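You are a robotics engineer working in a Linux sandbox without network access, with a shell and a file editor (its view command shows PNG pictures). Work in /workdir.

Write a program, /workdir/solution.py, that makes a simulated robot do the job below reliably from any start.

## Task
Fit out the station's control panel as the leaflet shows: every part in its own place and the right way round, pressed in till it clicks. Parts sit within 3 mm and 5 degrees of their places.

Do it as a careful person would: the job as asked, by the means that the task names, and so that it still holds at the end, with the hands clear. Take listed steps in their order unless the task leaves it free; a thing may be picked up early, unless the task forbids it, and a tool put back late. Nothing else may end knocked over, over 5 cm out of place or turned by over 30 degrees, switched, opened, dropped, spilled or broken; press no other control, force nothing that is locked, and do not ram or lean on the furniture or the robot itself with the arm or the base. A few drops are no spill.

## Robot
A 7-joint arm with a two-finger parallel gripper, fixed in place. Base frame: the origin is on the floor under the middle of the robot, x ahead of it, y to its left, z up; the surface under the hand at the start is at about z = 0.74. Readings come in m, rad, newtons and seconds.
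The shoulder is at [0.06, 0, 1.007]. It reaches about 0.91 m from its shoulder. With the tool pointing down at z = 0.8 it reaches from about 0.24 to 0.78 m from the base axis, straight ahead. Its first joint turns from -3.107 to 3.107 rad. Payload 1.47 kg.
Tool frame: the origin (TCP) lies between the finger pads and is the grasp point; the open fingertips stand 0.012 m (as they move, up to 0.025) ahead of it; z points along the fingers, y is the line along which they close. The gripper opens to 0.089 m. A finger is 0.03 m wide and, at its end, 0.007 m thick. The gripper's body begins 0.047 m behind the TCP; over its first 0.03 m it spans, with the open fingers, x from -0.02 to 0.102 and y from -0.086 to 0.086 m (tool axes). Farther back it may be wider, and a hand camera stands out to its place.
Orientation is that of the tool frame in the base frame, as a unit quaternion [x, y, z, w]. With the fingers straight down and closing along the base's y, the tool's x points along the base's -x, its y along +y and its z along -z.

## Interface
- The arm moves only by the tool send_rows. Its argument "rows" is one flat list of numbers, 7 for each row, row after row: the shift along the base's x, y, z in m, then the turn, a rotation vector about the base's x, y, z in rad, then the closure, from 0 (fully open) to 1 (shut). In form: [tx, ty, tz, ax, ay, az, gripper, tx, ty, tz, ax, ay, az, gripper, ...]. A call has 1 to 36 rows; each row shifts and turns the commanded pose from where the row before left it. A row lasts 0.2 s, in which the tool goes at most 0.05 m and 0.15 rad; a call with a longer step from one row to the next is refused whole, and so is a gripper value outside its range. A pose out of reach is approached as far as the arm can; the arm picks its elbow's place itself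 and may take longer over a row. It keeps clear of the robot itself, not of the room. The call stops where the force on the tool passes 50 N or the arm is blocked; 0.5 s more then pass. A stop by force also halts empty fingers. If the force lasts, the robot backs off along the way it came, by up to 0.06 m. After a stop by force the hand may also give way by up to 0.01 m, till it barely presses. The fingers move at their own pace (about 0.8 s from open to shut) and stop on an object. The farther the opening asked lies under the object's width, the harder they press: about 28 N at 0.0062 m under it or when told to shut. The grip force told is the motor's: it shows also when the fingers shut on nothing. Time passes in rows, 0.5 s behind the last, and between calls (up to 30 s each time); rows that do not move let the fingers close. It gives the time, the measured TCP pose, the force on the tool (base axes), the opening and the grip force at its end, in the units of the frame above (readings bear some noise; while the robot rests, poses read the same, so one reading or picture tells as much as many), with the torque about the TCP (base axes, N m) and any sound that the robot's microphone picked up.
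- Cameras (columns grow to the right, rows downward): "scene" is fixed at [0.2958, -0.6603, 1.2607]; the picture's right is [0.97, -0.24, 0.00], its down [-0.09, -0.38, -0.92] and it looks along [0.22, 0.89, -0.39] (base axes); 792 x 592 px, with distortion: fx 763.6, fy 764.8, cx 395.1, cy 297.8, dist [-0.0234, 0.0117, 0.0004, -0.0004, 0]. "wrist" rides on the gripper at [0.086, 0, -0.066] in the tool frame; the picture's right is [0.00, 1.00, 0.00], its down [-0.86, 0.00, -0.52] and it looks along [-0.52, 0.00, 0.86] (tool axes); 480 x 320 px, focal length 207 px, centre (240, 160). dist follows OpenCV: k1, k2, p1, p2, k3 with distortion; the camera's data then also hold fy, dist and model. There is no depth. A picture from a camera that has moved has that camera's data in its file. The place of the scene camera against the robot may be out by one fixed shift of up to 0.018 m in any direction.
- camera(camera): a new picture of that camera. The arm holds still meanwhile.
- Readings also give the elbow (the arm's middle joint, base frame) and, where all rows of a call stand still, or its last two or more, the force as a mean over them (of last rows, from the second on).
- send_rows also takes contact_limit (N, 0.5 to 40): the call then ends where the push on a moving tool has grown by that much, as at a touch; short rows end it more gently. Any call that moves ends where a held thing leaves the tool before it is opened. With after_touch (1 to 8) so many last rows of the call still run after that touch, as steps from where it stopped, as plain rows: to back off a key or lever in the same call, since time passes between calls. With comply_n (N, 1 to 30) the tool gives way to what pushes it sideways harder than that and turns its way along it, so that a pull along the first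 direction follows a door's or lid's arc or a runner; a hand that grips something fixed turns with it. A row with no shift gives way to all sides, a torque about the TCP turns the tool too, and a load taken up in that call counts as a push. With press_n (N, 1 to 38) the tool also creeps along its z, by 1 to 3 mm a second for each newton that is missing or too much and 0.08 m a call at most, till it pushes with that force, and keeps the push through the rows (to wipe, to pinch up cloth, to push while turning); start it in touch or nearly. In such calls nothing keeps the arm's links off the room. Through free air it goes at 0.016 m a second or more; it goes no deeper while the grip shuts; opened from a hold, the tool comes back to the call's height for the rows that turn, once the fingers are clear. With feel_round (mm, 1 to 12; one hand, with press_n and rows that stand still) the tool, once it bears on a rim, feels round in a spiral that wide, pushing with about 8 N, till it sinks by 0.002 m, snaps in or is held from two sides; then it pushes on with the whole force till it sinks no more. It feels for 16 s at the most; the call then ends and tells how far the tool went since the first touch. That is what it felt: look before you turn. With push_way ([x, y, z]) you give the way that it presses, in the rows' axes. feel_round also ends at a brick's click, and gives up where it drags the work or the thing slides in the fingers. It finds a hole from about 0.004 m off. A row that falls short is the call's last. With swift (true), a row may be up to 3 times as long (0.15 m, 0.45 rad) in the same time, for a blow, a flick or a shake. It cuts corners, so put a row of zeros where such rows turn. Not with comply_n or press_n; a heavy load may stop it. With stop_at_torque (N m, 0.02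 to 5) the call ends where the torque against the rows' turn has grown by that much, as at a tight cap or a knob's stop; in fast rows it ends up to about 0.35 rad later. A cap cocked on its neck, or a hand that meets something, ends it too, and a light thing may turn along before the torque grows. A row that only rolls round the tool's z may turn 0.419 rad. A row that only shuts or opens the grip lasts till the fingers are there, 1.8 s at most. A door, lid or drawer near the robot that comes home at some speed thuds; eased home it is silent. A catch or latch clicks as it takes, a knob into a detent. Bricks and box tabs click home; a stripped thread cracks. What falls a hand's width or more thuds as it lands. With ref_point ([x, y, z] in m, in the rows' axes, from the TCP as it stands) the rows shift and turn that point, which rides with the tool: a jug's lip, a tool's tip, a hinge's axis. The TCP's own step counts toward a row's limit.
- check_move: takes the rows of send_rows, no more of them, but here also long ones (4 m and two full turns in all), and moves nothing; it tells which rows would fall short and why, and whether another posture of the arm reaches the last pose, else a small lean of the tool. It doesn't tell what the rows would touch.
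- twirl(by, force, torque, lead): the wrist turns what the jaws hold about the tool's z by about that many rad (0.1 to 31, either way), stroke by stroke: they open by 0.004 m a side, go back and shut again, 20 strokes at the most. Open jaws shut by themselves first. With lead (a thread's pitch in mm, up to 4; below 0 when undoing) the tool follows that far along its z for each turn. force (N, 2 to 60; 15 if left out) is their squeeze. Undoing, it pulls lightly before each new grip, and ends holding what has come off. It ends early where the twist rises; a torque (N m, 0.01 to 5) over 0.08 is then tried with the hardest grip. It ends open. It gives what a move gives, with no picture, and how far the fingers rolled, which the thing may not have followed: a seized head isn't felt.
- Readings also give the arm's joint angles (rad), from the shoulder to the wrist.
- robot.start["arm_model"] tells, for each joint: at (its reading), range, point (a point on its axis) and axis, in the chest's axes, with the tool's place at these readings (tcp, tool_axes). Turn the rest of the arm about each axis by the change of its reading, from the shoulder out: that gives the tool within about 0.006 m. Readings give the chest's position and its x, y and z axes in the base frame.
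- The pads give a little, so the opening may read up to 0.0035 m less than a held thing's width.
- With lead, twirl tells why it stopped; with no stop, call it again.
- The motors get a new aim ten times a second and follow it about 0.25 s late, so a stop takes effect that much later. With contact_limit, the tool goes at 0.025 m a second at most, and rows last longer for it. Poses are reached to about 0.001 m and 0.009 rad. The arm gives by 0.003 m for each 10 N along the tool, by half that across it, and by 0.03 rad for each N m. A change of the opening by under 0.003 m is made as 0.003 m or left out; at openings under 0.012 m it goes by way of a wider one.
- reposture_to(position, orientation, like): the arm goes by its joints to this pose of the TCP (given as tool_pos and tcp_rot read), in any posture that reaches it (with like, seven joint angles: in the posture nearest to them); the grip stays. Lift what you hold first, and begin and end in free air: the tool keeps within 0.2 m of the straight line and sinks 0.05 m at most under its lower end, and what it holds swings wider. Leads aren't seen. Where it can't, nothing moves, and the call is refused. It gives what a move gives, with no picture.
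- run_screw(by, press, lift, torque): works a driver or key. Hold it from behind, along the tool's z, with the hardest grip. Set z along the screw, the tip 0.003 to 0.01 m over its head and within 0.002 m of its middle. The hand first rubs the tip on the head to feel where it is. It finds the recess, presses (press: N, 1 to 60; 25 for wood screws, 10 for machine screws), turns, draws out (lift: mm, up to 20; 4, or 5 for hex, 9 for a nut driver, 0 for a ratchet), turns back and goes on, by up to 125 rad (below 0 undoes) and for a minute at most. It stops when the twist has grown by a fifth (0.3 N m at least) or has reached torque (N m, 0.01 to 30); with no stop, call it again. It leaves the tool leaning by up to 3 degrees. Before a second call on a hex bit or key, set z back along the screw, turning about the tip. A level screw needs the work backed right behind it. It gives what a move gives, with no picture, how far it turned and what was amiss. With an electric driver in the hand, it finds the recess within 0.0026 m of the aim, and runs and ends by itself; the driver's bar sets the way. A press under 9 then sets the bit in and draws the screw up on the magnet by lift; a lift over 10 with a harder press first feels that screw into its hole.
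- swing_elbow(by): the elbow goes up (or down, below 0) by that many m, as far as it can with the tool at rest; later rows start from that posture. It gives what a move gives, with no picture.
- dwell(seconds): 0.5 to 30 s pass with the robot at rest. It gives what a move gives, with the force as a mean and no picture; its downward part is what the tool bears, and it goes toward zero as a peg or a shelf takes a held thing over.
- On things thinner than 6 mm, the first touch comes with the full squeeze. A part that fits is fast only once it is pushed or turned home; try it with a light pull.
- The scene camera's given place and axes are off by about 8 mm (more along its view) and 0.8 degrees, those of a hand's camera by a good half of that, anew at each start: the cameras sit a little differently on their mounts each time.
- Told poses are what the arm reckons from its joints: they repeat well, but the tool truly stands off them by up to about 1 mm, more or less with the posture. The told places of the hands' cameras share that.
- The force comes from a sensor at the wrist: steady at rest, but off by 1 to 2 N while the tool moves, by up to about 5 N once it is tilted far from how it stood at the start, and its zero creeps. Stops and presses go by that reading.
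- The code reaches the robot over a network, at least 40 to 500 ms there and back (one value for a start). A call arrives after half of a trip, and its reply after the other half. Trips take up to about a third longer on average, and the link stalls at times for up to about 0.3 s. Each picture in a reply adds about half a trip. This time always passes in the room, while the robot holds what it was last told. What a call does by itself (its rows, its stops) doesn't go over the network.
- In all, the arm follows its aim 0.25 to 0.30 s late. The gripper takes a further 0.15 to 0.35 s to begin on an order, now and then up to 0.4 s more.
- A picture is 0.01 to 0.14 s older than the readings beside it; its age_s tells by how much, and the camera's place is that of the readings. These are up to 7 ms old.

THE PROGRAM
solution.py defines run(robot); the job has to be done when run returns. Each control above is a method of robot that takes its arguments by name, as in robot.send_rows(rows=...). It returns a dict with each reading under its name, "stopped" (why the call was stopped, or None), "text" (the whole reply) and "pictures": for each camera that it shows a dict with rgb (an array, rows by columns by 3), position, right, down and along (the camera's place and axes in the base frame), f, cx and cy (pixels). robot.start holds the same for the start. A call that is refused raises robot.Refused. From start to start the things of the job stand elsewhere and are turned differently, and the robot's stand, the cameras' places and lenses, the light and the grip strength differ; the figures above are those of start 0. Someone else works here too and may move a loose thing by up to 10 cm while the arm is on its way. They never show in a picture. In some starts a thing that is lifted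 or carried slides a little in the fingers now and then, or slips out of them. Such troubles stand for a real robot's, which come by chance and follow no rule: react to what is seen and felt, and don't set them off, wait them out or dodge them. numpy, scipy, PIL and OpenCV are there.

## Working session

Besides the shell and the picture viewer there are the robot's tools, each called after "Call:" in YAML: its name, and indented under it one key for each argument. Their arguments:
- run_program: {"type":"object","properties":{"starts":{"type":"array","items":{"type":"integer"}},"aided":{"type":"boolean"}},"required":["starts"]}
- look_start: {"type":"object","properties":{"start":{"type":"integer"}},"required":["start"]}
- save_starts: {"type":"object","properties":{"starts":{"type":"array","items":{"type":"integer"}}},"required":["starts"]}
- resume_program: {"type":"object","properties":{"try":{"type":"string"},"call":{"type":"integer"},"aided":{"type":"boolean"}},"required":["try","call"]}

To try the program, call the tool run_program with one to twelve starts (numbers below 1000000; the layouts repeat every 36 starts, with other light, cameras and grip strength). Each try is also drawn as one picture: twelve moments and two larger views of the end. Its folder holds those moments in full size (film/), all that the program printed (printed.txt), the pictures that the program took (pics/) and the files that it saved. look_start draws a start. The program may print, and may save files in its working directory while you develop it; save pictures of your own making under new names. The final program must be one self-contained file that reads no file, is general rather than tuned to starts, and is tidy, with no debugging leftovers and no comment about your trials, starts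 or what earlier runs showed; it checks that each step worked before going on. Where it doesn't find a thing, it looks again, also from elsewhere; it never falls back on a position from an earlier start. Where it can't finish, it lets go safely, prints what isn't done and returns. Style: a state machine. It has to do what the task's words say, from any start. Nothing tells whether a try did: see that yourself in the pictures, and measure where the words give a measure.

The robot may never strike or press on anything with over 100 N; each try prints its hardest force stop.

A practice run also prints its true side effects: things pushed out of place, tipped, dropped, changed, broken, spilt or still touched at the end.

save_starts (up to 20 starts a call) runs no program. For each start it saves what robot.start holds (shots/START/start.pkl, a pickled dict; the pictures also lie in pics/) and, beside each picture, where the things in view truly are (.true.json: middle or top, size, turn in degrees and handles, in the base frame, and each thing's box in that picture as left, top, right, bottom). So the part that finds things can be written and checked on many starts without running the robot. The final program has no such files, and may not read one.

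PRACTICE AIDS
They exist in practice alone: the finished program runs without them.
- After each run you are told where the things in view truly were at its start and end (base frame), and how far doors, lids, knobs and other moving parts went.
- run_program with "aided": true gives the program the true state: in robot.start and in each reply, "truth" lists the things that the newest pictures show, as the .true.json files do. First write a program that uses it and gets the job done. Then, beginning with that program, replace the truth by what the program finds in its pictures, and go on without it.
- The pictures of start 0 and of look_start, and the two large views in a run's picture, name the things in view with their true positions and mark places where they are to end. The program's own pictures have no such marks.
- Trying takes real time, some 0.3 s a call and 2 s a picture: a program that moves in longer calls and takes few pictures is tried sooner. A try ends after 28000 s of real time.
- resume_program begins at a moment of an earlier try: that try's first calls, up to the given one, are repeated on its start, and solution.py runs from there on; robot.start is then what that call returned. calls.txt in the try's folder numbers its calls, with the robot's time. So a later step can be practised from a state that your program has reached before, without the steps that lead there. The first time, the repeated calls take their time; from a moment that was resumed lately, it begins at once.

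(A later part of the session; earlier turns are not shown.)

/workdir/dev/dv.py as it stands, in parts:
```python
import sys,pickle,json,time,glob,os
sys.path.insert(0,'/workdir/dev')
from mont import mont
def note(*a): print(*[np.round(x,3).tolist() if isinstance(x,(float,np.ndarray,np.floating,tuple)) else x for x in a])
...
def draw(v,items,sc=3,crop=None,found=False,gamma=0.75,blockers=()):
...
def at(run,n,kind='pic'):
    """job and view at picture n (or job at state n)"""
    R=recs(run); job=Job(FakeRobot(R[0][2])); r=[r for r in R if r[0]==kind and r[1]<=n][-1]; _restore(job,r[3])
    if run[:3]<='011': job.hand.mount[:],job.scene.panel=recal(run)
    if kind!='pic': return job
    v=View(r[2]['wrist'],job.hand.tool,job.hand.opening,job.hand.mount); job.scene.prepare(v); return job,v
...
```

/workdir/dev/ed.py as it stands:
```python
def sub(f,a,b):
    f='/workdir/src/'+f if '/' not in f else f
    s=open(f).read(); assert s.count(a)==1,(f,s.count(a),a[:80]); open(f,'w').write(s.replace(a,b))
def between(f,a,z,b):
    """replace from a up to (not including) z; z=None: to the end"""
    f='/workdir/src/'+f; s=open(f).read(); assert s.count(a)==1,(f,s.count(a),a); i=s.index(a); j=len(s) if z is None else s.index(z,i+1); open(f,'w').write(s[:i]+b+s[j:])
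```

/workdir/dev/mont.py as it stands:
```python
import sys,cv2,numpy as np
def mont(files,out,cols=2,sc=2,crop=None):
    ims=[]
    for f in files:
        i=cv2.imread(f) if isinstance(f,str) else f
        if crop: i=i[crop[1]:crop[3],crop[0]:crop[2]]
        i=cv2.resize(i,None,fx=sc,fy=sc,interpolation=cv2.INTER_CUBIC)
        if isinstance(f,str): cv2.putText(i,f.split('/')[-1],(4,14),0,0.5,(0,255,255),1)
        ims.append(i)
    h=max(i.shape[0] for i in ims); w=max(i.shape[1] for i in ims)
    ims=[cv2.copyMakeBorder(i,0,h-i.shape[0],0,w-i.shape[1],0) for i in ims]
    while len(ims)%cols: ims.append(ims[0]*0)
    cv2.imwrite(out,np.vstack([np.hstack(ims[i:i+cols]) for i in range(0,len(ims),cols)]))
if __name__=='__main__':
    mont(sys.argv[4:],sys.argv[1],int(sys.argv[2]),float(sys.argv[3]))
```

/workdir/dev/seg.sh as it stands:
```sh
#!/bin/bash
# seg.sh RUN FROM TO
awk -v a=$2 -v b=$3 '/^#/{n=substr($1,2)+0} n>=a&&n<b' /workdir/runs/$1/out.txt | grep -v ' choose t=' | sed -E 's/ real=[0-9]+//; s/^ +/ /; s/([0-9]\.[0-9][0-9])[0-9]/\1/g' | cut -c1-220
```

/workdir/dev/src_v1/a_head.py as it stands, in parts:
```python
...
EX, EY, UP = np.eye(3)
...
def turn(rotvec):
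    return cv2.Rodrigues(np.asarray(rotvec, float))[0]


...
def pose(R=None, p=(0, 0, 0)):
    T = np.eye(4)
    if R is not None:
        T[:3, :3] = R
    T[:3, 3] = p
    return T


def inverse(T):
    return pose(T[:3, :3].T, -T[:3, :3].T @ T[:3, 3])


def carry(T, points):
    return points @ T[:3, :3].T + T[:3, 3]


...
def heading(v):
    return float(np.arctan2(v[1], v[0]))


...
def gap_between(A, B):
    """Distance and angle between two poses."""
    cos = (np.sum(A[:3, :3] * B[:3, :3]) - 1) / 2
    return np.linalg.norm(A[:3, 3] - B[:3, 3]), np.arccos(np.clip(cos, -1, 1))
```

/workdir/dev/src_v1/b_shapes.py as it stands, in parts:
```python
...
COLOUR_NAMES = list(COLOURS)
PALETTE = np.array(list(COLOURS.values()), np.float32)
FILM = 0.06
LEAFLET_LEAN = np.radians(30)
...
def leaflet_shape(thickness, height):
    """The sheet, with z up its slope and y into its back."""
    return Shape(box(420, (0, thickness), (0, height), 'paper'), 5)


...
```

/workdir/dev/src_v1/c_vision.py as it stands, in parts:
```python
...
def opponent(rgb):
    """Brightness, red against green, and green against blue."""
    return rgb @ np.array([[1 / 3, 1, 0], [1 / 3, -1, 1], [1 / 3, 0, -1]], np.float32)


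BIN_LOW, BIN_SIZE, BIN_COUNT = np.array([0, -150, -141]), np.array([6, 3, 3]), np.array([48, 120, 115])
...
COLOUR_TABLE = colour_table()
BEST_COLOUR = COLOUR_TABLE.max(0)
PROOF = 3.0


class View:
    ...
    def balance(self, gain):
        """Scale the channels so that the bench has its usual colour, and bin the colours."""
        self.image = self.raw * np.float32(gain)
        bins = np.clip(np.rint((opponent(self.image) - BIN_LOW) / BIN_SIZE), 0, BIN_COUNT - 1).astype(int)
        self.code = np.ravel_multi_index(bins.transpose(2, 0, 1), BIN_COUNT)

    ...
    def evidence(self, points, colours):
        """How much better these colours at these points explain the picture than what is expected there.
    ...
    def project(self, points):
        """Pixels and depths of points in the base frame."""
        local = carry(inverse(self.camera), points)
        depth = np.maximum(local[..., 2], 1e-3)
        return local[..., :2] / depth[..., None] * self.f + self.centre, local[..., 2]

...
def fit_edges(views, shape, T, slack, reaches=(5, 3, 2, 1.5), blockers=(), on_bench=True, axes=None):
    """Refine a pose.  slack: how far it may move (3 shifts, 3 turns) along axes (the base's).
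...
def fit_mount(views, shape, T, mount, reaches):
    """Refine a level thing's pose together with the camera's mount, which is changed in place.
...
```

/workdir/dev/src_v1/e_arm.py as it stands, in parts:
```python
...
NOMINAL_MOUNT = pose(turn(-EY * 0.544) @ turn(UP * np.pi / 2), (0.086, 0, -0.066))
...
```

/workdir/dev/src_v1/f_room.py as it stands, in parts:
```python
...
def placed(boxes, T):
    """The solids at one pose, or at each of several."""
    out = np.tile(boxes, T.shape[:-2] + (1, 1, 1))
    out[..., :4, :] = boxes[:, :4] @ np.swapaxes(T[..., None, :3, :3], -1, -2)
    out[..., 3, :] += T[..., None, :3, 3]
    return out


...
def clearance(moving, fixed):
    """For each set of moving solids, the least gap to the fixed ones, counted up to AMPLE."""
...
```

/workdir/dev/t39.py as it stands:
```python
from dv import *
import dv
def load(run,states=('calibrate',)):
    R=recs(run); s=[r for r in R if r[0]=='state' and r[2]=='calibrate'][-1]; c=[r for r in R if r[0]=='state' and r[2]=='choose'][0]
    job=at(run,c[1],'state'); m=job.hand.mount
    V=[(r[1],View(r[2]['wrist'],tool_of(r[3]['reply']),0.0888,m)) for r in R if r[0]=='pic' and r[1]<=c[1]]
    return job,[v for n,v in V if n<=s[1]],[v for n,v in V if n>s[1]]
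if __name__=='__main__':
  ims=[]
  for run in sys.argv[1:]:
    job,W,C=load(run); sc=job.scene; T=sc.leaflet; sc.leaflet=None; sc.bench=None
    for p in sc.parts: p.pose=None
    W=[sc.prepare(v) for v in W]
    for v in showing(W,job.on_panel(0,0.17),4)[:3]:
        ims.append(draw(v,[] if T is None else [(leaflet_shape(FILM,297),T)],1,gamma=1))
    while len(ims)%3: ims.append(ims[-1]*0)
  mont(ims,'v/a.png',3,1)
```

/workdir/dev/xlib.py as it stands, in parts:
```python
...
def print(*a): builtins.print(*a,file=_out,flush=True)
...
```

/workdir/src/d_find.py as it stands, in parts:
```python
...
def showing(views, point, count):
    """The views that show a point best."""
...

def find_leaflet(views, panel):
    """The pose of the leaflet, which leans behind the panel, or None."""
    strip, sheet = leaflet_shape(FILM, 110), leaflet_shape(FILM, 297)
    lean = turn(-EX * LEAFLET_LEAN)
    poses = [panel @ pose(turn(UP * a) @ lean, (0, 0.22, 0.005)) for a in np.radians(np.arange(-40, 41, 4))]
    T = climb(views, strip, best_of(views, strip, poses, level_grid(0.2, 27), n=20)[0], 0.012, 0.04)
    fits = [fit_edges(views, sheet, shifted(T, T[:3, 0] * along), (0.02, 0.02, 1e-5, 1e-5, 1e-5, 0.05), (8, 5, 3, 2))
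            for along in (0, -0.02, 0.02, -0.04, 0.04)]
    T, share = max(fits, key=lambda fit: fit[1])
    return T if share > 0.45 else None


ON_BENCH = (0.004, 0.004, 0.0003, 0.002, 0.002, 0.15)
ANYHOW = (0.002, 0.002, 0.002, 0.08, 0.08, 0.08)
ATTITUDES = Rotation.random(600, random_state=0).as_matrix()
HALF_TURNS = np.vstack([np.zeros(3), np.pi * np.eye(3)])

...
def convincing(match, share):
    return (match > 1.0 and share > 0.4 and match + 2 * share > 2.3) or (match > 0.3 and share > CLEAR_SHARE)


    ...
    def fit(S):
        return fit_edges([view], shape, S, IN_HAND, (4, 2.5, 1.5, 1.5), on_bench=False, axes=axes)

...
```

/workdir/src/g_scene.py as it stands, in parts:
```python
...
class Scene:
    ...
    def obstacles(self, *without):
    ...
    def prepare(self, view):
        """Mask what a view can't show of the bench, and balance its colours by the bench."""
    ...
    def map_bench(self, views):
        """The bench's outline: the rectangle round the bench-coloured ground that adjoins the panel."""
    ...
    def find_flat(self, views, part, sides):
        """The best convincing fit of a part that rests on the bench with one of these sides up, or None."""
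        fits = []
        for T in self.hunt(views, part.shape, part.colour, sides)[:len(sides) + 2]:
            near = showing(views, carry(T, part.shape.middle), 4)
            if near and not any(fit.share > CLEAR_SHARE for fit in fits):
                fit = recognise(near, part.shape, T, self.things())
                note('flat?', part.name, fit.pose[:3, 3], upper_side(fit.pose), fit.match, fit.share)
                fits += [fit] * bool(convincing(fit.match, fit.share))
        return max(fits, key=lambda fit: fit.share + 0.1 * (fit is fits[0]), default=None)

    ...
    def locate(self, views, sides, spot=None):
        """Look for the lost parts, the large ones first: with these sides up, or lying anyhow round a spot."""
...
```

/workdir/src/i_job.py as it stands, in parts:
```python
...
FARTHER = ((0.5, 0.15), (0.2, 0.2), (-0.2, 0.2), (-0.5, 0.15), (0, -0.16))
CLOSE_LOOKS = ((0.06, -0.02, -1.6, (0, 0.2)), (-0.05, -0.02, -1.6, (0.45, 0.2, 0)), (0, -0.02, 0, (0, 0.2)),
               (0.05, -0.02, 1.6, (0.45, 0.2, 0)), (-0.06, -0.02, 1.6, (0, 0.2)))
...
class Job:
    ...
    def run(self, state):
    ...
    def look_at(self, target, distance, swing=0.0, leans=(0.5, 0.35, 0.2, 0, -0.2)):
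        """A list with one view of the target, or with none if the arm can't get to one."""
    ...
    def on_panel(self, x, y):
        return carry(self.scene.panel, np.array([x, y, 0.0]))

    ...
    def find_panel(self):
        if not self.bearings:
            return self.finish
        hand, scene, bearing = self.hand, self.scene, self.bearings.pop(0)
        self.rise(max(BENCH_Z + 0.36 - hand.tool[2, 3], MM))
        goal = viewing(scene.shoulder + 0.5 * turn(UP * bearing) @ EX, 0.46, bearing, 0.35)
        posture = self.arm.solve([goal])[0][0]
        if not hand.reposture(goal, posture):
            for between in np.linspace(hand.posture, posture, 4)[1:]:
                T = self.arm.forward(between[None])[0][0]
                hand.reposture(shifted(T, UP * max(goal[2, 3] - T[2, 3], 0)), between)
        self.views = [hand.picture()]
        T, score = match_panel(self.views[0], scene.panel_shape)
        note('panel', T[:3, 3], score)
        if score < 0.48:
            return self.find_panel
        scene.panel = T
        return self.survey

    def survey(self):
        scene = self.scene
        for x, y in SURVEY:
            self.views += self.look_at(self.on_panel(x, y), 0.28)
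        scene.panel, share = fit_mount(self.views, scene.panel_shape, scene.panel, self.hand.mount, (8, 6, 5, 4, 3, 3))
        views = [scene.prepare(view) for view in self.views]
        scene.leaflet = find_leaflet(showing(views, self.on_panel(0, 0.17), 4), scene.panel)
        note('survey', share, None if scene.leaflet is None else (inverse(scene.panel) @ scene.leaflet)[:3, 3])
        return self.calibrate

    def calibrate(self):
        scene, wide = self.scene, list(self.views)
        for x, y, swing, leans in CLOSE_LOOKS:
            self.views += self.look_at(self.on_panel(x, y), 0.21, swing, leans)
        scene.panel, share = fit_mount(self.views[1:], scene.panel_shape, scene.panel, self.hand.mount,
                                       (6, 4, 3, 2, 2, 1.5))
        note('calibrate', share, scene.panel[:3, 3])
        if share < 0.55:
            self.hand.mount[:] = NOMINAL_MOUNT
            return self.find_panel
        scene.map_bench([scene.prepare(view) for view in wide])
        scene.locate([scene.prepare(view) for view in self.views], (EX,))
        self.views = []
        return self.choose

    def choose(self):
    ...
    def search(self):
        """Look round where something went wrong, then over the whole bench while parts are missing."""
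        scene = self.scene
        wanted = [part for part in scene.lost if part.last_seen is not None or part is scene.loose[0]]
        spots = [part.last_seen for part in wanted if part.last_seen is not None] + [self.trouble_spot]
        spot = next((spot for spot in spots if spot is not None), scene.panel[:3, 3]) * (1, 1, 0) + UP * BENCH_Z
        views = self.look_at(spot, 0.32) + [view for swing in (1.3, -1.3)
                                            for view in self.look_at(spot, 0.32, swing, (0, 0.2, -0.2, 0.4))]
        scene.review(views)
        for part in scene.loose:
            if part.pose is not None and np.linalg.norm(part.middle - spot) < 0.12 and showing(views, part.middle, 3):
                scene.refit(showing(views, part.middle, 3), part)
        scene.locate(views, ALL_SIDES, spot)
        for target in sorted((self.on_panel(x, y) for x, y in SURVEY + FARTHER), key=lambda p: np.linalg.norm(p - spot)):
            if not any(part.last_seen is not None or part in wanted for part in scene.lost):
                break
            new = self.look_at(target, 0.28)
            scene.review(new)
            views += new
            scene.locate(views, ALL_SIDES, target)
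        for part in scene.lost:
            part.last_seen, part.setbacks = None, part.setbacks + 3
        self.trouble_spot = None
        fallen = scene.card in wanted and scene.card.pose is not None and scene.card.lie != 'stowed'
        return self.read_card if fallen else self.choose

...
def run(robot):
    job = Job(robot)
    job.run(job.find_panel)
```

```bash
cd /workdir && bash dev/seg.sh 022_start65 585 612 | grep -v "ways\|white"| cut -c1-150; bash dev/seg.sh 022_start65 644 652 | grep -v "ways\|white"| cut -c1-150;  bash dev/seg.sh 022_start63 20 45 | grep -i "power m\|^#\|grey" | grep -v terminal | cut -c1-150; cat dev/t33.py
```

```text
#585 inspect t=1254
 move purple fuse carrier flat [1 0 0] [1 0 0] 1.69
 travel 1 [0 0.00] [0.51 0.35 -0.21 2.03 0.51 0.93 0.96]
 refit purple fuse carrier flat [0.00 0.00] [1 0 0] 2.38 0.72
#587 take t=1257
 down [0.26 0.10 -0.67] 0.00349
 width 0.023 0.02 22.20
#590 set_down t=1265
 travel 2 [0.00 0.00] [0.25 1.22 -0.11 0.6 0.26 1.65 0.44]
 grip 0.76 [0.07 0.19 0.05] 1.53 [0.89 0.52 0.24] 
 placed [-0.15 -0.31 -0.82] True [0 -0.7 0.4]
#596 inspect t=1276
 move purple fuse carrier flat [1 0 0] [0 0 1] 1.31
 travel 1 [0.00 0.00] [0.27 0.59 -0.16 1.74 0.85 0.8 1.38]
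 refit purple fuse carrier flat [0.00 0.00] [1 0 0] 2.46 0.86
#598 take t=1280
 down [1.06 -0.21 5.95] 0.00793
 FAULT Fault('a finger met something')
#599 recover t=1283
#601 search t=1286
 travel 1 [0 0.00] [0.37 -0 -0.11 2.27 -0 0.38 0]
 travel 1 [0 0.00] [0.28 0.6 0.06 1.2 -0.04 1.34 -1.22]
 travel 1 [0.00 0.00] [0.46 0.63 -0.4 1.2 0.24 1.36 1.12]
 refit purple fuse carrier flat [0.00 0.01] [1 0 0] 2.25 0.82
#607 inspect t=1300
 move purple fuse carrier flat [1 0 0] [0 0 1] 1.08
 travel 1 [0.00 0.00] [-0.26 0.66 0.34 1.8 1.14 0.8 -2.2]
 refit purple fuse carrier flat [0.00 0.01] [1 0 0] 2.72 0.89
#609 take t=1306
 down [-0.52 -0.17 0.21] 0.00494
 width 0.029 0.03 21.90
#647 inspect t=1382
 move yellow fuse carrier flat [1 0 0] [0 0 1] 1.31
 travel 3 [0.00 0.00] [0.4 0.71 -0.34 1.55 0.89 1.04 1.2]
 refit yellow fuse carrier flat [0.00 0.01] [1 0 0] 2.78 0.86
#649 take t=1389
 down [1.40 -0.47 12.17] 0.00153
 FAULT Fault('a finger met something')
#650 recover t=1392
#23 calibrate t=36
#33 search t=55
 perched? power module [0.23 0.29 0.78] [0.22 0.26 0.75] [0.01 -0.63 -0.77] -0.24 0.27 -0.0418
 perched? power module [0.20 0.28 0.75] [0.21 0.25 0.74] [-0.75 -0.20 -0.62] 1.03 0.44 -0.0314
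 perched? power module [0.07 0.40 0.78] [0.04 0.39 0.81] [0.62 0.41 -0.65] -0.10 0.20 0.02
 perched? power module [0.23 0.29 0.78] [0.22 0.26 0.75] [-0.08 -0.1 -0.99] 0.0109 0.47 -0.0458
 flat? power module [0.31 0.73 0.76] [1 0 0] 2.14 0.91
# t33.py RUN CALL [nviews]: redo the search that begins at state CALL
from dv import *
import dv
def search_views(run,n,count=3):
    R=recs(run); job=at(run,n,'state'); P=[r for r in R if r[0]=='pic' and r[1]>n][:count]
    V=[job.scene.prepare(View(r[2]['wrist'],tool_of(r[3]['reply']),r[3]['reply']['gripper_width'],job.hand.mount)) for r in P]
    return job,V,P
if __name__=='__main__':
    job,V,P=search_views(sys.argv[1],int(sys.argv[2]),int(sys.argv[3]) if len(sys.argv)>3 else 3); sc=job.scene
    lost=list(sc.lost); spot=job.trouble_spot*(1,1,0)+UP*BENCH_Z
    t=time.time(); sc.locate(V,ALL_SIDES,spot); print(time.time()-t)
    for p in lost: print(p.name,p.lie,p.pose is not None and (p.middle,p.pose[2,:3]))
```

```bash
cd /workdir && sed -n '20,125p' src/b_shapes.py
```

```text
BAY_FLOOR, RELAY_TOP, FUSE_FLOOR, CARD_FLOOR = 25.5, 37.5, 28.5, 4


def box(x, y, z, colour, bevel=0.0):
    """One box from three ranges; a single number is a width about zero."""
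    ranges = [sorted(r) if np.ndim(r) else (-r / 2, r / 2) for r in (x, y, z)]
    return [(*np.transpose(ranges), colour, bevel)]


def about(middle, width):
    return middle - width / 2, middle + width / 2


def walls(x, y, outer, inner, z, colour):
    """The four walls of a pocket centred on x, y."""
    out = []
    for s in (-1, 1):
        out += box((x + s * inner[0] / 2, x + s * outer[0] / 2), about(y, outer[1]), z, colour)
        out += box(about(x, inner[0]), (y + s * inner[1] / 2, y + s * outer[1] / 2), z, colour)
    return out


def grown(boxes, by):
    return [(lo - by, hi + by, *rest) for lo, hi, *rest in boxes]


def moved_boxes(boxes, by):
    return [(lo + by, hi + by, *rest) for lo, hi, *rest in boxes]


class Shape:
    """A rigid thing made of coloured boxes, with points spread along its edges."""

    def __init__(self, boxes, spacing=1.5):
        self.boxes = boxes
        self.lo = np.array([b[0] for b in boxes]) * MM
        self.hi = np.array([b[1] for b in boxes]) * MM
        self.colour = np.array([COLOUR_NAMES.index(b[2]) for b in boxes])
        self.bounds = np.array([self.lo.min(0), self.hi.max(0)])
        self.middle = self.bounds.mean(0)
        self.size = self.bounds[1] - self.bounds[0]
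        self.bulky = np.flatnonzero((self.hi - self.lo).min(1) > 0.9 * MM)
        self.corners = np.where(np.indices((2, 2, 2)).reshape(3, 8).T, self.hi[:, None], self.lo[:, None])
        points, axes, owners, sides = [], [], [], []
        for i, (lo, hi) in enumerate(zip(self.lo, self.hi)):
            size, inset = hi - lo, boxes[i][3] * MM
            for axis, s1, s2 in itertools.product(range(3), (-1, 1), (-1, 1)):
                side = np.roll([0, s1, s2], axis)
                if size[axis] < 1.5 * MM or np.any((size < 0.2 * MM) & (side < 0)):
                    continue
                n = max(1, int(size[axis] / (spacing * MM)) - 1)
                along = (np.arange(n) - (n - 1) / 2) * spacing * MM
                points.append((lo + hi) / 2 + side * (size / 2 - inset) + np.outer(along, np.eye(3)[axis]))
                axes += [axis] * n
                owners += [i] * n
                sides += [side] * n
        self.edge_point = np.vstack(points)
        self.edge_axis, self.edge_owner, self.edge_side = np.array(axes), np.array(owners), np.array(sides)

    def keep_edges_near(self, point, radius):
        near = np.linalg.norm(self.edge_point - point, axis=1) < radius
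        self.edge_point, self.edge_axis = self.edge_point[near], self.edge_axis[near]
        self.edge_owner, self.edge_side = self.edge_owner[near], self.edge_side[near]
        return self

    def cast(self, origin, rays):
        """For each ray: where along it the shape is first met (inf for never), which box, which axis."""
        step = (1 / np.where(np.abs(rays) < 1e-9, 1e-9, rays)).astype(np.float32)
        lo, hi = (self.lo - origin).astype(np.float32), (self.hi - origin).astype(np.float32)
        enter, leave = 0, np.inf
        for k in range(3):
            a, b = np.outer(step[:, k], lo[:, k]), np.outer(step[:, k], hi[:, k])
            enter, leave = np.maximum(enter, np.minimum(a, b)), np.minimum(leave, np.maximum(a, b))
        enter[enter >= leave] = np.inf
        first = enter.argmin(1)
        axis = np.minimum(lo[first] * step, hi[first] * step).argmax(1)
        return enter[np.arange(len(rays)), first], first, axis

    def seen_from(self, eye, n):
        """Surface points spread evenly over the outline, their colours, and the outline's area."""
        ahead = unit(self.middle - eye)
        side = unit(np.cross(ahead, (0.38, 0.53, 0.76)))
        frame = np.array([side, np.cross(ahead, side)])
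        spans = 1.1 * np.abs(frame) @ self.size
        grid = (np.indices((n, n)).reshape(2, -1).T + 0.5) / n - 0.5
        rays = self.middle - eye + (grid * spans) @ frame
        reach, which, _ = self.cast(eye, rays)
        hit = np.isfinite(reach)
        return eye + rays[hit] * reach[hit, None], self.colour[which[hit]], spans.prod() * hit.mean()


def module_shape(width, top, colour, crown):
    out = box(width, 50, (8, top), colour, 0.25) + box(width - 6, 44, (0, 8), 'black')
    out += box(width - 3.4, (-24, -17), (top, top + FILM), 'black' if colour == 'white' else 'white')
    for z in np.arange(16, top - 7, 5):
        out += box(width - 8, (25, 25 + FILM), about(z, 1.6), 'black')
    if crown == 'socket':
        out += walls(0, CROWN_Y, (17.8, 35.8), (12.6, 30.6), (top, top + 6), 'black')
    elif crown == 'slot':
        out += walls(0, CROWN_Y, (31, 10), (25, 3.6), (top, top + 10.5), 'steel')
    return Shape(out)


def terminal_shape(colour):
    out = box(16, 34, (6, 24), colour, 0.2) + box(12, 30, (0, 6), colour)
    for y in np.arange(-12.5, 13, 5):
```

```bash
cd /workdir && cat > /tmp/e.py <<'E'
import sys; sys.path.insert(0,'/workdir/dev')
from ed import *
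between('d_find.py','def find_leaflet(','ON_BENCH = ','''def find_leaflet(views, panel):
    """The pose of the leaflet, which leans behind the panel, or None.  Its foot is where paper borders on bench."""
    grid = np.moveaxis(np.mgrid[-0.55:0.55:0.004, -0.2:0.2:0.004, 0:1], 0, -1)[:, :, 0]
    foot, best = np.pad(np.ones((105, 5), np.float32), ((8, 8), (5, 0)), constant_values=-1), (-np.inf, None)
    for yaw in np.radians(np.arange(-40, 41, 1.5)):
        T = panel @ pose(turn(UP * yaw), (0, 0.26, 0.005))
        paper = sum(view.evidence(carry(T, grid), COLOUR_NAMES.index('paper'))[0] for view in views)
        _, score, _, (column, row) = cv2.minMaxLoc(cv2.matchTemplate(np.float32(paper), foot, cv2.TM_CCORR))
        if score > best[0]:
            best = score, T @ pose(turn(-EX * LEAFLET_LEAN), grid[row + 60, column + 5])
    T, share = fit_edges(views, leaflet_shape(FILM, 297), best[1], (0.01, 0.01, 1e-5, 1e-5, 1e-5, 0.03), (8, 5, 3, 2))
    note('leaflet', best[0], share, (inverse(panel) @ T)[:3, 3], heading((inverse(panel) @ T)[:3, 0]))
    return T if share > 0.45 else None


''')
E
python /tmp/e.py; cat > dev/t41.py <<'E'
from t39 import *
import dv
from multiprocessing import Pool
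def one(run):
    L=[]; dv.note=lambda *a:L.append(a)
    job,W,C=load(run); sc=job.scene; T=sc.leaflet; sc.leaflet=None; sc.bench=None; sc.holder=None
    for p in sc.parts: p.pose=None
    W=[sc.prepare(v) for v in W]; t=time.time(); find_leaflet(W,sc.panel); _,score,share,at_,yaw=L[-1]
    old='None' if T is None else np.round(1000*((inverse(sc.panel)@T)[:2,3]-at_[:2]))
    return f'{run[4:]} {score:.0f} {share:.2f} {np.round(1000*at_[:2])} {np.degrees(yaw):.0f} d{old} {time.time()-t:.0f}s'
if __name__=='__main__':
    runs={os.path.basename(d)[4:]:os.path.basename(d) for p in('016','018','022') for d in sorted(glob.glob(f'runs/{p}*'))}
    print(*Pool(2).map(one,list(runs.values())),sep='\n')
E
python dev/t41.py
```

```text
start40 5992 0.99 [-51. 214.] 4 d[-0. -6.] 2s
start41 8622 0.98 [-16. 168.] -6 d[1. 0.] 2s
start43 10481 0.96 [ -1. 138.] -2 d[ 0. -0.] 2s
start44 6002 0.99 [-48. 213.] -1 d[1. 1.] 2s
start46 8653 0.98 [  4. 198.] -6 d[ 1. -1.] 2s
start47 10308 0.98 [-121.  171.] 0 d[-2.  2.] 2s
start49 6885 0.99 [-29. 219.] 1 d[-0. -0.] 2s
start50 7681 0.99 [ -8. 206.] -2 d[ 1. -3.] 2s
start1 7450 0.71 [ 21. 183.] -18 d[-10.   5.] 2s
start2 9533 0.99 [-49. 182.] 0 d[0. 2.] 2s
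start52 7937 0.94 [120. 201.] 1 d[-1.  1.] 2s
start53 9737 0.99 [ -8. 195.] 9 d[0. 1.] 2s
start54 9818 0.91 [ 44. 195.] 14 d[-1. -1.] 1s
start55 9581 0.99 [-88. 192.] 13 d[ 11. -18.] 1s
start56 7267 0.99 [ 22. 219.] -12 d[-9.  5.] 1s
start57 10598 0.95 [-100.  128.] 7 d[ 11. -11.] 1s
start58 7314 0.96 [ 58. 217.] 10 d[ 7. -1.] 2s
start59 7005 0.91 [-64. 111.] 0 d[ 8. -8.] 2s
start60 9372 0.86 [ 31. 172.] 5 d[12. -4.] 2s
start61 8627 0.99 [ 77. 191.] -4 d[ -0. -18.] 2s
start62 10100 0.94 [-88. 153.] -0 d[-11.  -1.] 1s
start63 8068 0.97 [ 98. 203.] -1 d[10. -5.] 1s
start64 8099 0.99 [-31. 186.] -3 dNone 1s
start65 5434 0.99 [-14. 221.] 9 dNone 1s
start66 9717 0.99 [-23. 181.] -1 d[-1. -2.] 2s
start67 10432 0.89 [-127.  158.] -9 d[-18.   2.] 2s
start68 7423 0.99 [-53. 181.] -1 d[ 3. -7.] 2s
```

```bash
cd /workdir && cat > dev/t42.py <<'E'
from dv import *
for c in [(200,203,196),(185,188,184),(190,193,190),(180,183,179),(161,173,175)]:
    b=np.clip(np.rint((opponent(np.array(c,np.float32))-BIN_LOW)/BIN_SIZE),0,BIN_COUNT-1).astype(int); k=np.ravel_multi_index(b,BIN_COUNT)
    print(c,{n:round(float(COLOUR_TABLE[COLOUR_NAMES.index(n),k]-BEST_COLOUR[k]),1) for n in('bench','white','plate','duct','steel','paper','grey')})
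for n in (752,754,765,743):
    job,v=at('022_start68',n); P=np.array([0.6,0.302,0.765]); u=np.rint(v.project(P)[0]).astype(int)
    print(n,job.scene.gain,u); 
    for du in(-30,-8,-4,0,4,8,30): print('  ',v.raw[u[1],np.clip(u[0]+du,0,479)].astype(int),end='')
    print(); print('  bench pct',np.percentile(v.raw[(v.top==0)&~v.blind&(v.bare==0)],[50,90,99],axis=0).astype(int).tolist())
E
python dev/t42.py
```

```text
(200, 203, 196) {'bench': -9.3, 'white': 0.0, 'plate': -2.6, 'duct': -3.1, 'steel': -3.1, 'paper': -1.8, 'grey': -4.3}
(185, 188, 184) {'bench': -8.7, 'white': 0.0, 'plate': -0.6, 'duct': -0.8, 'steel': -1.0, 'paper': -2.0, 'grey': -1.9}
(190, 193, 190) {'bench': -8.7, 'white': 0.0, 'plate': -0.7, 'duct': -1.0, 'steel': -1.1, 'paper': -2.2, 'grey': -2.2}
(180, 183, 179) {'bench': -8.6, 'white': 0.0, 'plate': -0.4, 'duct': -0.6, 'steel': -0.9, 'paper': -1.9, 'grey': -1.5}
(161, 173, 175) {'bench': -3.0, 'white': -3.6, 'plate': -0.5, 'duct': -0.9, 'steel': 0.0, 'paper': -5.5, 'grey': -1.3}
752 [0.5894 0.625  0.6596] [257 121]
   [221 235 244]   [255 255 254]   [254 253 254]   [254 254 255]   [255 255 255]   [255 255 255]   [223 238 250]
  bench pct [[206, 223, 235], [230, 247, 255], [239, 255, 255]]
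754 [0.5782 0.6114 0.6432] [254 150]
   [219 236 250]   [196 211 221]   [190 196 198]   [254 254 254]   [255 255 255]   [218 231 240]   [234 252 254]
  bench pct [[210, 228, 240], [246, 255, 255], [255, 255, 255]]
765 [0.5922 0.6306 0.6624] [437  28]
   [191 203 211]   [255 255 253]   [255 255 255]   [255 255 255]   [255 255 255]   [255 255 255]   [227 245 253]
  bench pct [[205, 222, 233], [224, 241, 254], [234, 252, 255]]
743 [0.6193 0.6573 0.6951] [123 108]
   [201 217 228]   [198 215 226]   [198 213 225]   [196 213 223]   [195 212 222]   [195 210 221]   [188 204 213]
  bench pct [[197, 213, 223], [222, 237, 249], [225, 240, 253]]
```

```bash
cd /workdir && cat > /tmp/e.py <<'E'
import sys; sys.path.insert(0,'/workdir/dev')
from ed import *
sub('c_vision.py','''        """Scale the channels so that the bench has its usual colour, and bin the colours."""
        self.image = self.raw * np.float32(gain)
        bins = np.clip(np.rint((opponent(self.image) - BIN_LOW) / BIN_SIZE), 0, BIN_COUNT - 1).astype(int)
''','''        """Scale the channels so that the bench has its usual colour, and bin the colours; burnt-out ones are white."""
        self.image = self.raw * np.float32(gain)
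        colours = np.where(np.all(self.raw > BURNT_OUT, 2, keepdims=True), 0.9 * PALETTE[WHITE], self.image)
        bins = np.clip(np.rint((opponent(colours) - BIN_LOW) / BIN_SIZE), 0, BIN_COUNT - 1).astype(int)
''')
sub('c_vision.py','''PROOF = 3.0
''','''PROOF = 3.0
BURNT_OUT, WHITE = (248, 235, 225), COLOUR_NAMES.index('white')
''')
sub('d_find.py','def find_leaflet(','def match_leaflet(')
sub('d_find.py','return T if share > 0.45 else None\n\n\nON','return T if share > 0.6 else None\n\n\nON')
sub('i_job.py','''        views = [scene.prepare(view) for view in self.views]
        scene.leaflet = find_leaflet(showing(views, self.on_panel(0, 0.17), 4), scene.panel)
        note('survey', share, None if scene.leaflet is None else (inverse(scene.panel) @ scene.leaflet)[:3, 3])
        return self.calibrate

    def calibrate(self):
        scene, wide = self.scene, list(self.views)
        for x, y, swing, leans in CLOSE_LOOKS:
            self.views += self.look_at(self.on_panel(x, y), 0.21, swing, leans)
        scene.panel, share = fit_mount(self.views[1:], scene.panel_shape, scene.panel, self.hand.mount,
                                       (6, 4, 3, 2, 2, 1.5))
        note('calibrate', share, scene.panel[:3, 3])
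        if share < 0.55:
            self.hand.mount[:] = NOMINAL_MOUNT
            return self.find_panel
        scene.map_bench([scene.prepare(view) for view in wide])
        scene.locate([scene.prepare(view) for view in self.views], (EX,))
        self.views = []
        return self.choose
''','''        note('survey', share)
        return self.find_leaflet if share > 0.4 else self.find_panel

    def find_leaflet(self):
        """Find the leaflet, to keep clear of it; failing that, the whole bench behind the panel is avoided."""
        scene = self.scene
        scene.leaflet = match_leaflet([scene.prepare(view) for view in self.views], scene.panel)
        for x in 0, -0.25, 0.25:
            if scene.leaflet is None:
                self.views += self.look_at(self.on_panel(x, 0.25), 0.4, 0.0, (0.9, 0.7, 0.5))
                scene.leaflet = match_leaflet(self.views, scene.panel)
        return self.calibrate

    def calibrate(self):
        """Measure the panel and the camera's mount together, from close by and from several sides."""
        scene, wide = self.scene, list(self.views)
        for x, y, swing, leans in CLOSE_LOOKS:
            self.views += self.look_at(self.on_panel(x, y), 0.21, swing, leans)
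        scene.panel, share = fit_mount(self.views[1:], scene.panel_shape, scene.panel, self.hand.mount,
                                       (6, 4, 3, 2, 2, 1.5))
        note('calibrate', share, scene.panel[:3, 3])
        if share < 0.55:
            return self.find_panel
        scene.map_bench([scene.prepare(view) for view in wide])
        return self.find_parts

    def find_parts(self):
        """Find the loose parts in the pictures so far, and look farther afield while any is missing."""
        scene = self.scene
        views, self.views = [scene.prepare(view) for view in self.views], []
        scene.locate(views, (EX,))
        for x, y in FARTHER:
            if scene.lost:
                views += self.look_at(self.on_panel(x, y), 0.28)
                scene.locate(views, (EX,))
        return self.choose
''')
sub('i_job.py','''        hand, scene, bearing = self.hand, self.scene, self.bearings.pop(0)
''','''        hand, scene, bearing = self.hand, self.scene, self.bearings.pop(0)
        hand.mount[:], scene.leaflet = NOMINAL_MOUNT, None
''')
sub('i_job.py','''        for part in scene.lost:
            part.last_seen, part.setbacks = None, part.setbacks + 3
''','''        for part in scene.lost:
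            part.setbacks += 3 * (part in wanted or part.last_seen is not None)
            part.last_seen = None
''')
E
python /tmp/e.py; sed -i 's/find_leaflet(W/match_leaflet(W/' dev/t41.py; python dev/t33.py 022_start68 749 3 2>&1 | cut -c1-150 | tail -12; python dev/t33.py 022_start68 749 15 2>&1 | cut -c1-150 | tail -5
```

```text
flat? white fuse carrier [0.6, 0.306, 0.74] [0.0, 0.0, 1.0] 2.127 0.781
1.6986534595489502
white fuse carrier flat (array([0.6001, 0.3064, 0.7529]), array([-0.0001, -0.0001,  1.    ]))
flat? white fuse carrier [0.6, 0.306, 0.741] [0.0, 0.0, 1.0] 2.064 0.787
2.787198305130005
white fuse carrier flat (array([0.6002, 0.3063, 0.7532]), array([ 0.0002, -0.0001,  1.    ]))
```

```bash
cd /workdir && cat > dev/t43.py <<'E'
from t39 import *
import dv
from multiprocessing import Pool
def one(run):
    L=[]; dv.note=lambda *a:L.append(a)
    job,W,C=load(run); sc=job.scene; old=[p.pose for p in sc.parts]; sc.leaflet=sc.bench=sc.holder=None
    for p in sc.parts: p.pose=None
    W=[sc.prepare(v) for v in W]; sc.leaflet=match_leaflet(W,sc.panel); sc.map_bench([sc.prepare(v) for v in W])
    sc.locate([sc.prepare(v) for v in W+C],(EX,))
    F=[l for l in L if l[0]=='flat?']; weak=[(l[1][:9],round(l[4],1),round(l[5],2)) for l in F if l[5]<0.65]
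    ch=[p.name for p,T in zip(sc.parts,old) if T is not None and p.pose is not None and 'relay' not in p.name and (gap_between(T,p.pose)[0]>0.004 or gap_between(T,p.pose)[1]>0.15)]
    return f'{run[4:]} lost {[p.name for p in sc.lost]} changed {ch} weak {weak}' if sc.lost or ch or weak else ''
if __name__=='__main__':
    runs={os.path.basename(d)[4:]:os.path.basename(d) for p in sys.argv[1:] for d in sorted(glob.glob(f'runs/{p}*'))}
    print(*filter(None,Pool(2).map(one,list(runs.values()))),sep='\n')
E
python dev/t43.py 016 018 022 | cut -c1-260
```

```text
start40 lost [] changed [] weak [('processor', 2.5, 0.64), ('processor', 2.5, 0.64), ('input mod', 2.7, 0.57), ('input mod', 2.7, 0.57), ('analogue ', 2.5, 0.63), ('analogue ', 2.5, 0.63)]
start46 lost [] changed [] weak [('processor', 1.1, 0.61)]
start49 lost [] changed [] weak [('processor', 2.4, 0.63), ('processor', 2.4, 0.64), ('processor', 1.2, 0.52)]
start50 lost ['power module'] changed ['processor module'] weak [('processor', 2.1, 0.45), ('processor', 2.1, 0.45)]
start54 lost [] changed ['processor module'] weak [('processor', 2.0, 0.47), ('processor', 2.0, 0.59), ('processor', 1.0, 0.39), ('analogue ', 2.3, 0.65), ('analogue ', 2.3, 0.65), ('terminal ', 2.5, 0.61), ('terminal ', 2.6, 0.61)]
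start55 lost [] changed [] weak [('processor', 2.1, 0.6), ('processor', 2.1, 0.6)]
start57 lost [] changed [] weak [('relay 4', 2.1, 0.6), ('relay 4', 2.1, 0.6), ('relay 4', 1.2, 0.32)]
start58 lost [] changed [] weak [('processor', 2.5, 0.51), ('processor', 2.5, 0.51), ('processor', 1.3, 0.53), ('input mod', 2.7, 0.62), ('input mod', 2.7, 0.62)]
start59 lost [] changed [] weak [('processor', 1.7, 0.55)]
start61 lost [] changed [] weak [('processor', 2.0, 0.47), ('processor', 2.0, 0.44), ('processor', 0.9, 0.54)]
start62 lost [] changed [] weak [('processor', 1.1, 0.61)]
start63 lost ['power module'] changed [] weak [('processor', 1.3, 0.56), ('processor', 1.3, 0.56)]
start65 lost [] changed [] weak [('processor', 2.1, 0.5), ('processor', 2.1, 0.5)]
start66 lost [] changed [] weak [('processor', 2.4, 0.65), ('processor', 2.4, 0.65), ('processor', 1.3, 0.65)]
start68 lost [] changed [] weak [('white fus', 2.2, 0.26), ('white fus', 2.1, 0.3), ('white fus', 2.0, 0.46)]
```

```bash
cd /workdir && cat > dev/t44.py <<'E'
import glob,re,collections,sys
rows=[]
for f in sum((sorted(glob.glob(f'runs/{p}*/out.txt')) for p in sys.argv[1:]),[]):
    L=open(f).read().split('\n'); st=None
    for i,l in enumerate(L):
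        if l.startswith('#'): st=l.split()[1]; n=l.split()[0]
        if l.startswith('    refit'):
            t=l.split(); nxt=' '.join(L[i+1:i+6]); name=l[10:].split(' [')[0]
            rows.append((float(t[-1]),float(t[-2]),st,name[-30:],f.split('/')[1],n,'take' if L[i+1].split()[1:2]==['take'] else '', 'FAULT' in nxt))
ins=[r for r in rows if r[2]=='inspect']; import numpy as np
print(len(ins),np.percentile([r[0] for r in ins],[0.5,1,2,5,10,50]))
for r in sorted(ins)[:34]: print(*r)
E
python dev/t44.py 016 018 022 | awk '{$3="";print}' | cut -c1-100
```

```text
1472 [0.0836392  0.2426 0.64 0.73 0.88 ]
0.0002766 -3.0  relay 4 flat 022_start59 #532 False
0.002998 -3.0  analogue module flat 022_start65 #196 False
0.05955 -2.71  power module 018_start2 #34 False
0.06328 1.59  processor module 016_start44 #110 False
0.07501 -0.6  processor module 016_start44 #142 False
0.07909 2.3  processor module 016_start44 #96 False
0.07976 2.34  processor module 016_start44 #246 False
0.08185 1.79  processor module 016_start44 #118 False
0.08689 2.34  processor module 016_start44 #200 False
0.09575 -1.24  power module 018_start52 #33 False
0.09814 -2.8  end module flat 022_start67 #170 False
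0.1 1.49  processor module 016_start44 #134 False
0.11 -0.68  processor module 016_start44 #238 False
0.12 1.59  processor module 016_start44 #176 False
0.13 2.27  processor module 016_start44 #158 False
0.13 2.32  processor module 016_start44 #234 False
0.14 -0.72  processor module 016_start44 #150 False
0.14 1.65  processor module 016_start44 #202 False
0.14 1.81  processor module 016_start44 #192 False
0.15 1.84  processor module 016_start44 #218 False
0.16 1.74  processor module 016_start44 #226 False
0.16 2.13  processor module 016_start44 #100 False
0.16 2.58  processor module 016_start44 #98 False
0.18 -1.53  output module flat 022_start64 #132 False
0.18 1.0  processor module 016_start44 #168 False
0.2 1.53  processor module 016_start44 #160 False
0.21 -0.79  processor module 016_start49 #55 False
0.21 0.97  processor module 016_start44 #126 False
0.22 1.57  processor module 016_start44 #184 False
0.23 0.99  processor module 016_start44 #210 False
0.26 1.44  processor module 016_start44 #102 False
0.28 -1.32  white fuse carrier 016_start43 #657 False
0.31 -0.65  relay 2 016_start46 #448 False
0.31 2.0  processor module 016_start44 #236 False
```

```bash
cd /workdir && sed -i 's/^for r in sorted(ins).*/print([(r[0],r[1],r[3][:9],r[4][:3]+r[4][9:]) for r in sorted(ins) if r[6] and r[0]<0.66]); print([(r[0],r[1],r[3][:9],r[4][:3]+r[4][9:]) for r in sorted(rows) if r[2]!="inspect" and 0.3<r[0]<0.6])/' dev/t44.py && python dev/t44.py 018 020 021 022 | tr -d "'" | cut -c1-2500
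```

```text
2119 [0.3531 0.51   0.54   0.62   0.7    0.87  ]
[(0.43, 1.69, processor, 02056), (0.45, 2.28, end modul, 02154), (0.49, 2.88, memory ca, 01853), (0.5, 2.94, memory ca, 02259), (0.5, 2.95, memory ca, 02258), (0.51, 2.9, memory ca, 02040), (0.51, 2.94, memory ca, 01852), (0.51, 2.95, memory ca, 02266), (0.51, 2.96, memory ca, 02257), (0.52, 1.43, relay 2 f, 02143), (0.52, 2.32, input mod, 02140), (0.52, 2.88, memory ca, 02154), (0.52, 2.88, memory ca, 02260), (0.52, 2.96, memory ca, 02140), (0.53, 1.41, end modul, 02154), (0.53, 1.51, relay 2 f, 02143), (0.53, 1.58, relay 2 f, 02143), (0.53, 2.84, memory ca, 02047), (0.53, 2.84, memory ca, 02147), (0.53, 2.87, memory ca, 02054), (0.53, 2.88, memory ca, 01854), (0.53, 2.93, memory ca, 02261), (0.54, 2.66, block of , 02054), (0.54, 2.74, memory ca, 02268), (0.54, 2.76, memory ca, 0203), (0.54, 2.81, memory ca, 02143), (0.54, 2.86, memory ca, 01855), (0.54, 2.87, memory ca, 01844), (0.54, 2.88, memory ca, 01850), (0.54, 2.95, memory ca, 0200), (0.54, 2.99, memory ca, 02264), (0.55, 1.78, processor, 02154), (0.55, 2.44, k of the , 02156), (0.55, 2.7, memory ca, 01846), (0.55, 2.7, memory ca, 02149), (0.55, 2.79, memory ca, 0182), (0.55, 2.85, memory ca, 02265), (0.55, 2.9, memory ca, 02043), (0.56, 2.76, memory ca, 0181), (0.56, 2.79, memory ca, 02267), (0.56, 2.8, memory ca, 01856), (0.56, 2.86, memory ca, 02263), (0.56, 2.89, memory ca, 02056), (0.56, 2.98, of the an, 02147), (0.57, 2.02, relay 1 f, 02154), (0.57, 2.48, memory ca, 02049), (0.57, 2.87, memory ca, 02262), (0.57, 2.88, memory ca, 02156), (0.57, 2.89, ck of the, 02054), (0.58, 2.92, block of , 02056), (0.59, 1.46, relay 3 p, 02040), (0.59, 2.7, purple fu, 02054), (0.6, 1.63, power mod, 02054), (0.6, 1.72, processor, 02054), (0.6, 2.37, power mod, 02265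), (0.6, 2.63, analogue , 02040), (0.6, 2.63, analogue , 02140), (0.6, 2.68, output mo, 02258), (0.61, 1.76, processor, 01854), (0.61, 1.92, white fus, 02047), (0.61, 2.4, power mod, 02040), (0.61, 2.52, output mo, 02154), (0.62, 2.39, power mod, 02140), (0.62, 2.67, input mod, 0200), (0.62, 2.77, inal bloc, 01844), (0.62, 2.86, input mod, 02140), (0.63, 2.07, end modul, 02047), (0.63, 2.82, input mod, 02054), (0.63, 2.85, input mod, 02040), (0.64, 0.41, white fus, 02156), (0.64, 1.32, processor, 02047), (0.64, 2.15, power mod, 01853), (0.64, 2.52, input mod, 02054), (0.64, 2.65, input mod, 02040), (0.64, 2.65, input mod, 02140), (0.65, 1.17, power mod, 02054), (0.65, 2.07, power mod, 01854), (0.65, 2.13, power mod, 01854), (0.65, 2.22, power mod,
[(0.34, 2.5, white fus, 02265), (0.42, 2.36, white fus, 02264), (0.42, 2.46, white fus, 02264), (0.42, 2.65, white fus, 02264), (0.42, 2.68, white fus, 02264), (0.43, 2.77, white fus, 02264), (0.49, 2.61, white fus, 02264), (0.5, 1.74, relay 2 f, 02143), (0.5, 2.82, white fus, 02264), (0.52, 1.75, relay 2 f, 02143), (0.58, 1.68, relay 2 f, 02143)]
```

```bash
cd /workdir && cat > dev/t45.py <<'E'
from t39 import *
import dv
run=sys.argv[1]; N=dv.note; dv.note=lambda *a:N(*a) if a[0]=='flat?' and('white' in a[1] or 'end' in a[1]) else None
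job,W,C=load(run); sc=job.scene; sc.leaflet=sc.bench=sc.holder=None
for p in sc.parts: p.pose=None
W=[sc.prepare(v) for v in W]; sc.leaflet=match_leaflet(W,sc.panel); sc.map_bench([sc.prepare(v) for v in W])
V=[sc.prepare(v) for v in W+C]; sc.locate(V,(EX,)); p=sc.parts[17]; print(p.middle)
mont([draw(v,[(p.shape,p.pose)],3,300,gamma=2) for v in showing(V,p.middle,4)],'v/a.png',4,1)
E
rm -f v/a.png; python dev/t45.py 022_start68; bash dev/seg.sh 022_start68 20 40 | grep -i "white\|end m"
```

```text
flat? end module [0.398, 0.701, 0.752] [1.0, 0.0, 0.0] 2.091 0.788
flat? white fuse carrier [0.503, 0.541, 0.755] [-0.0, -1.0, -0.0] 2.195 0.264
flat? white fuse carrier [0.502, 0.54, 0.755] [-0.0, -1.0, -0.0] 2.05 0.304
flat? white fuse carrier [0.491, 0.551, 0.755] [-0.0, -1.0, -0.0] 2.021 0.457
[0.4993 0.5603 0.7547]
```

View /workdir/v/a.png

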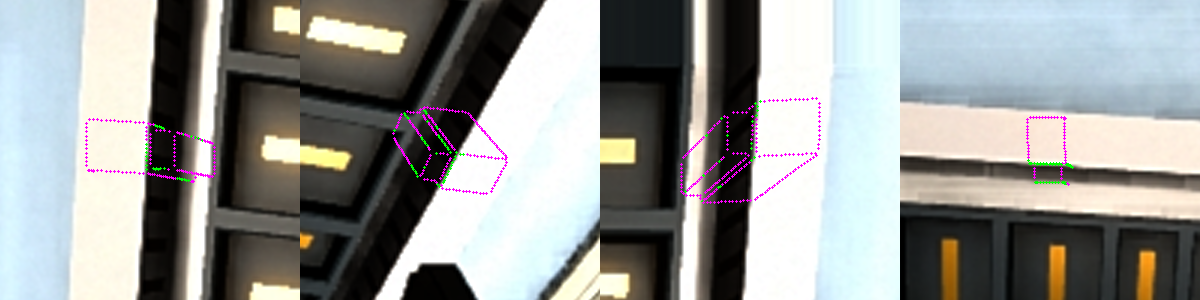

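```bash
cd /workdir && cat > /tmp/e.py <<'E'
import sys; sys.path.insert(0,'/workdir/dev')
from ed import *
sub('g_scene.py','''                fits += [fit] * bool(convincing(fit.match, fit.share))
''','''                gap = clearance(placed(part.solid, fit.pose[None]), self.obstacles())[0]
                fits += [fit] * bool(convincing(fit.match, fit.share) and gap > -0.004)
''')
E
python /tmp/e.py; cat >> dev/t45.py <<'E'
E
sed -i 's/; print(p.middle)/; print(p.pose is not None and p.middle)/; s/^mont(.*/sc.expect(V); P=np.array([0.75,0.343,0.748]); mont([draw(v,[(p.shape,pose(None,P))],3,300,gamma=2) for v in showing(V,P,4)],"v\/a.png",4,1); pts=sc.grid+UP*0.01; al=(sc.margin_on_bench(pts)>-0.012)\&~np.all(np.abs(carry(inverse(sc.panel),pts)[...,:2])<sc.panel_shape.size[:2]\/2,-1); print(hints(V,"white",pts,al,0.015\/4\/sc.CELL,14))/' dev/t45.py; rm -f v/a.png; python dev/t45.py 022_start68
```

```text
flat? end module [0.398, 0.701, 0.752] [1.0, 0.0, 0.0] 2.091 0.788
flat? white fuse carrier [0.503, 0.541, 0.755] [-0.0, -1.0, -0.0] 2.195 0.264
flat? white fuse carrier [0.502, 0.54, 0.755] [-0.0, -1.0, -0.0] 2.05 0.304
flat? white fuse carrier [0.491, 0.551, 0.755] [-0.0, -1.0, -0.0] 2.021 0.457
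False
[[0.752  0.3399 0.75  ]
 [0.332  0.6099 0.75  ]
 [0.566  0.2919 0.75  ]
 [0.524  0.5679 0.75  ]
 [0.452  0.6759 0.75  ]
 [0.728  0.0579 0.75  ]
 [0.572  0.5199 0.75  ]
 [0.62   0.4719 0.75  ]
 [0.482  0.2079 0.75  ]
 [0.632  0.3159 0.75  ]
 [0.65   0.1959 0.75  ]
 [0.5    0.6339 0.75  ]
 [0.554  0.2679 0.75  ]
 [0.326  0.7659 0.75  ]]
```

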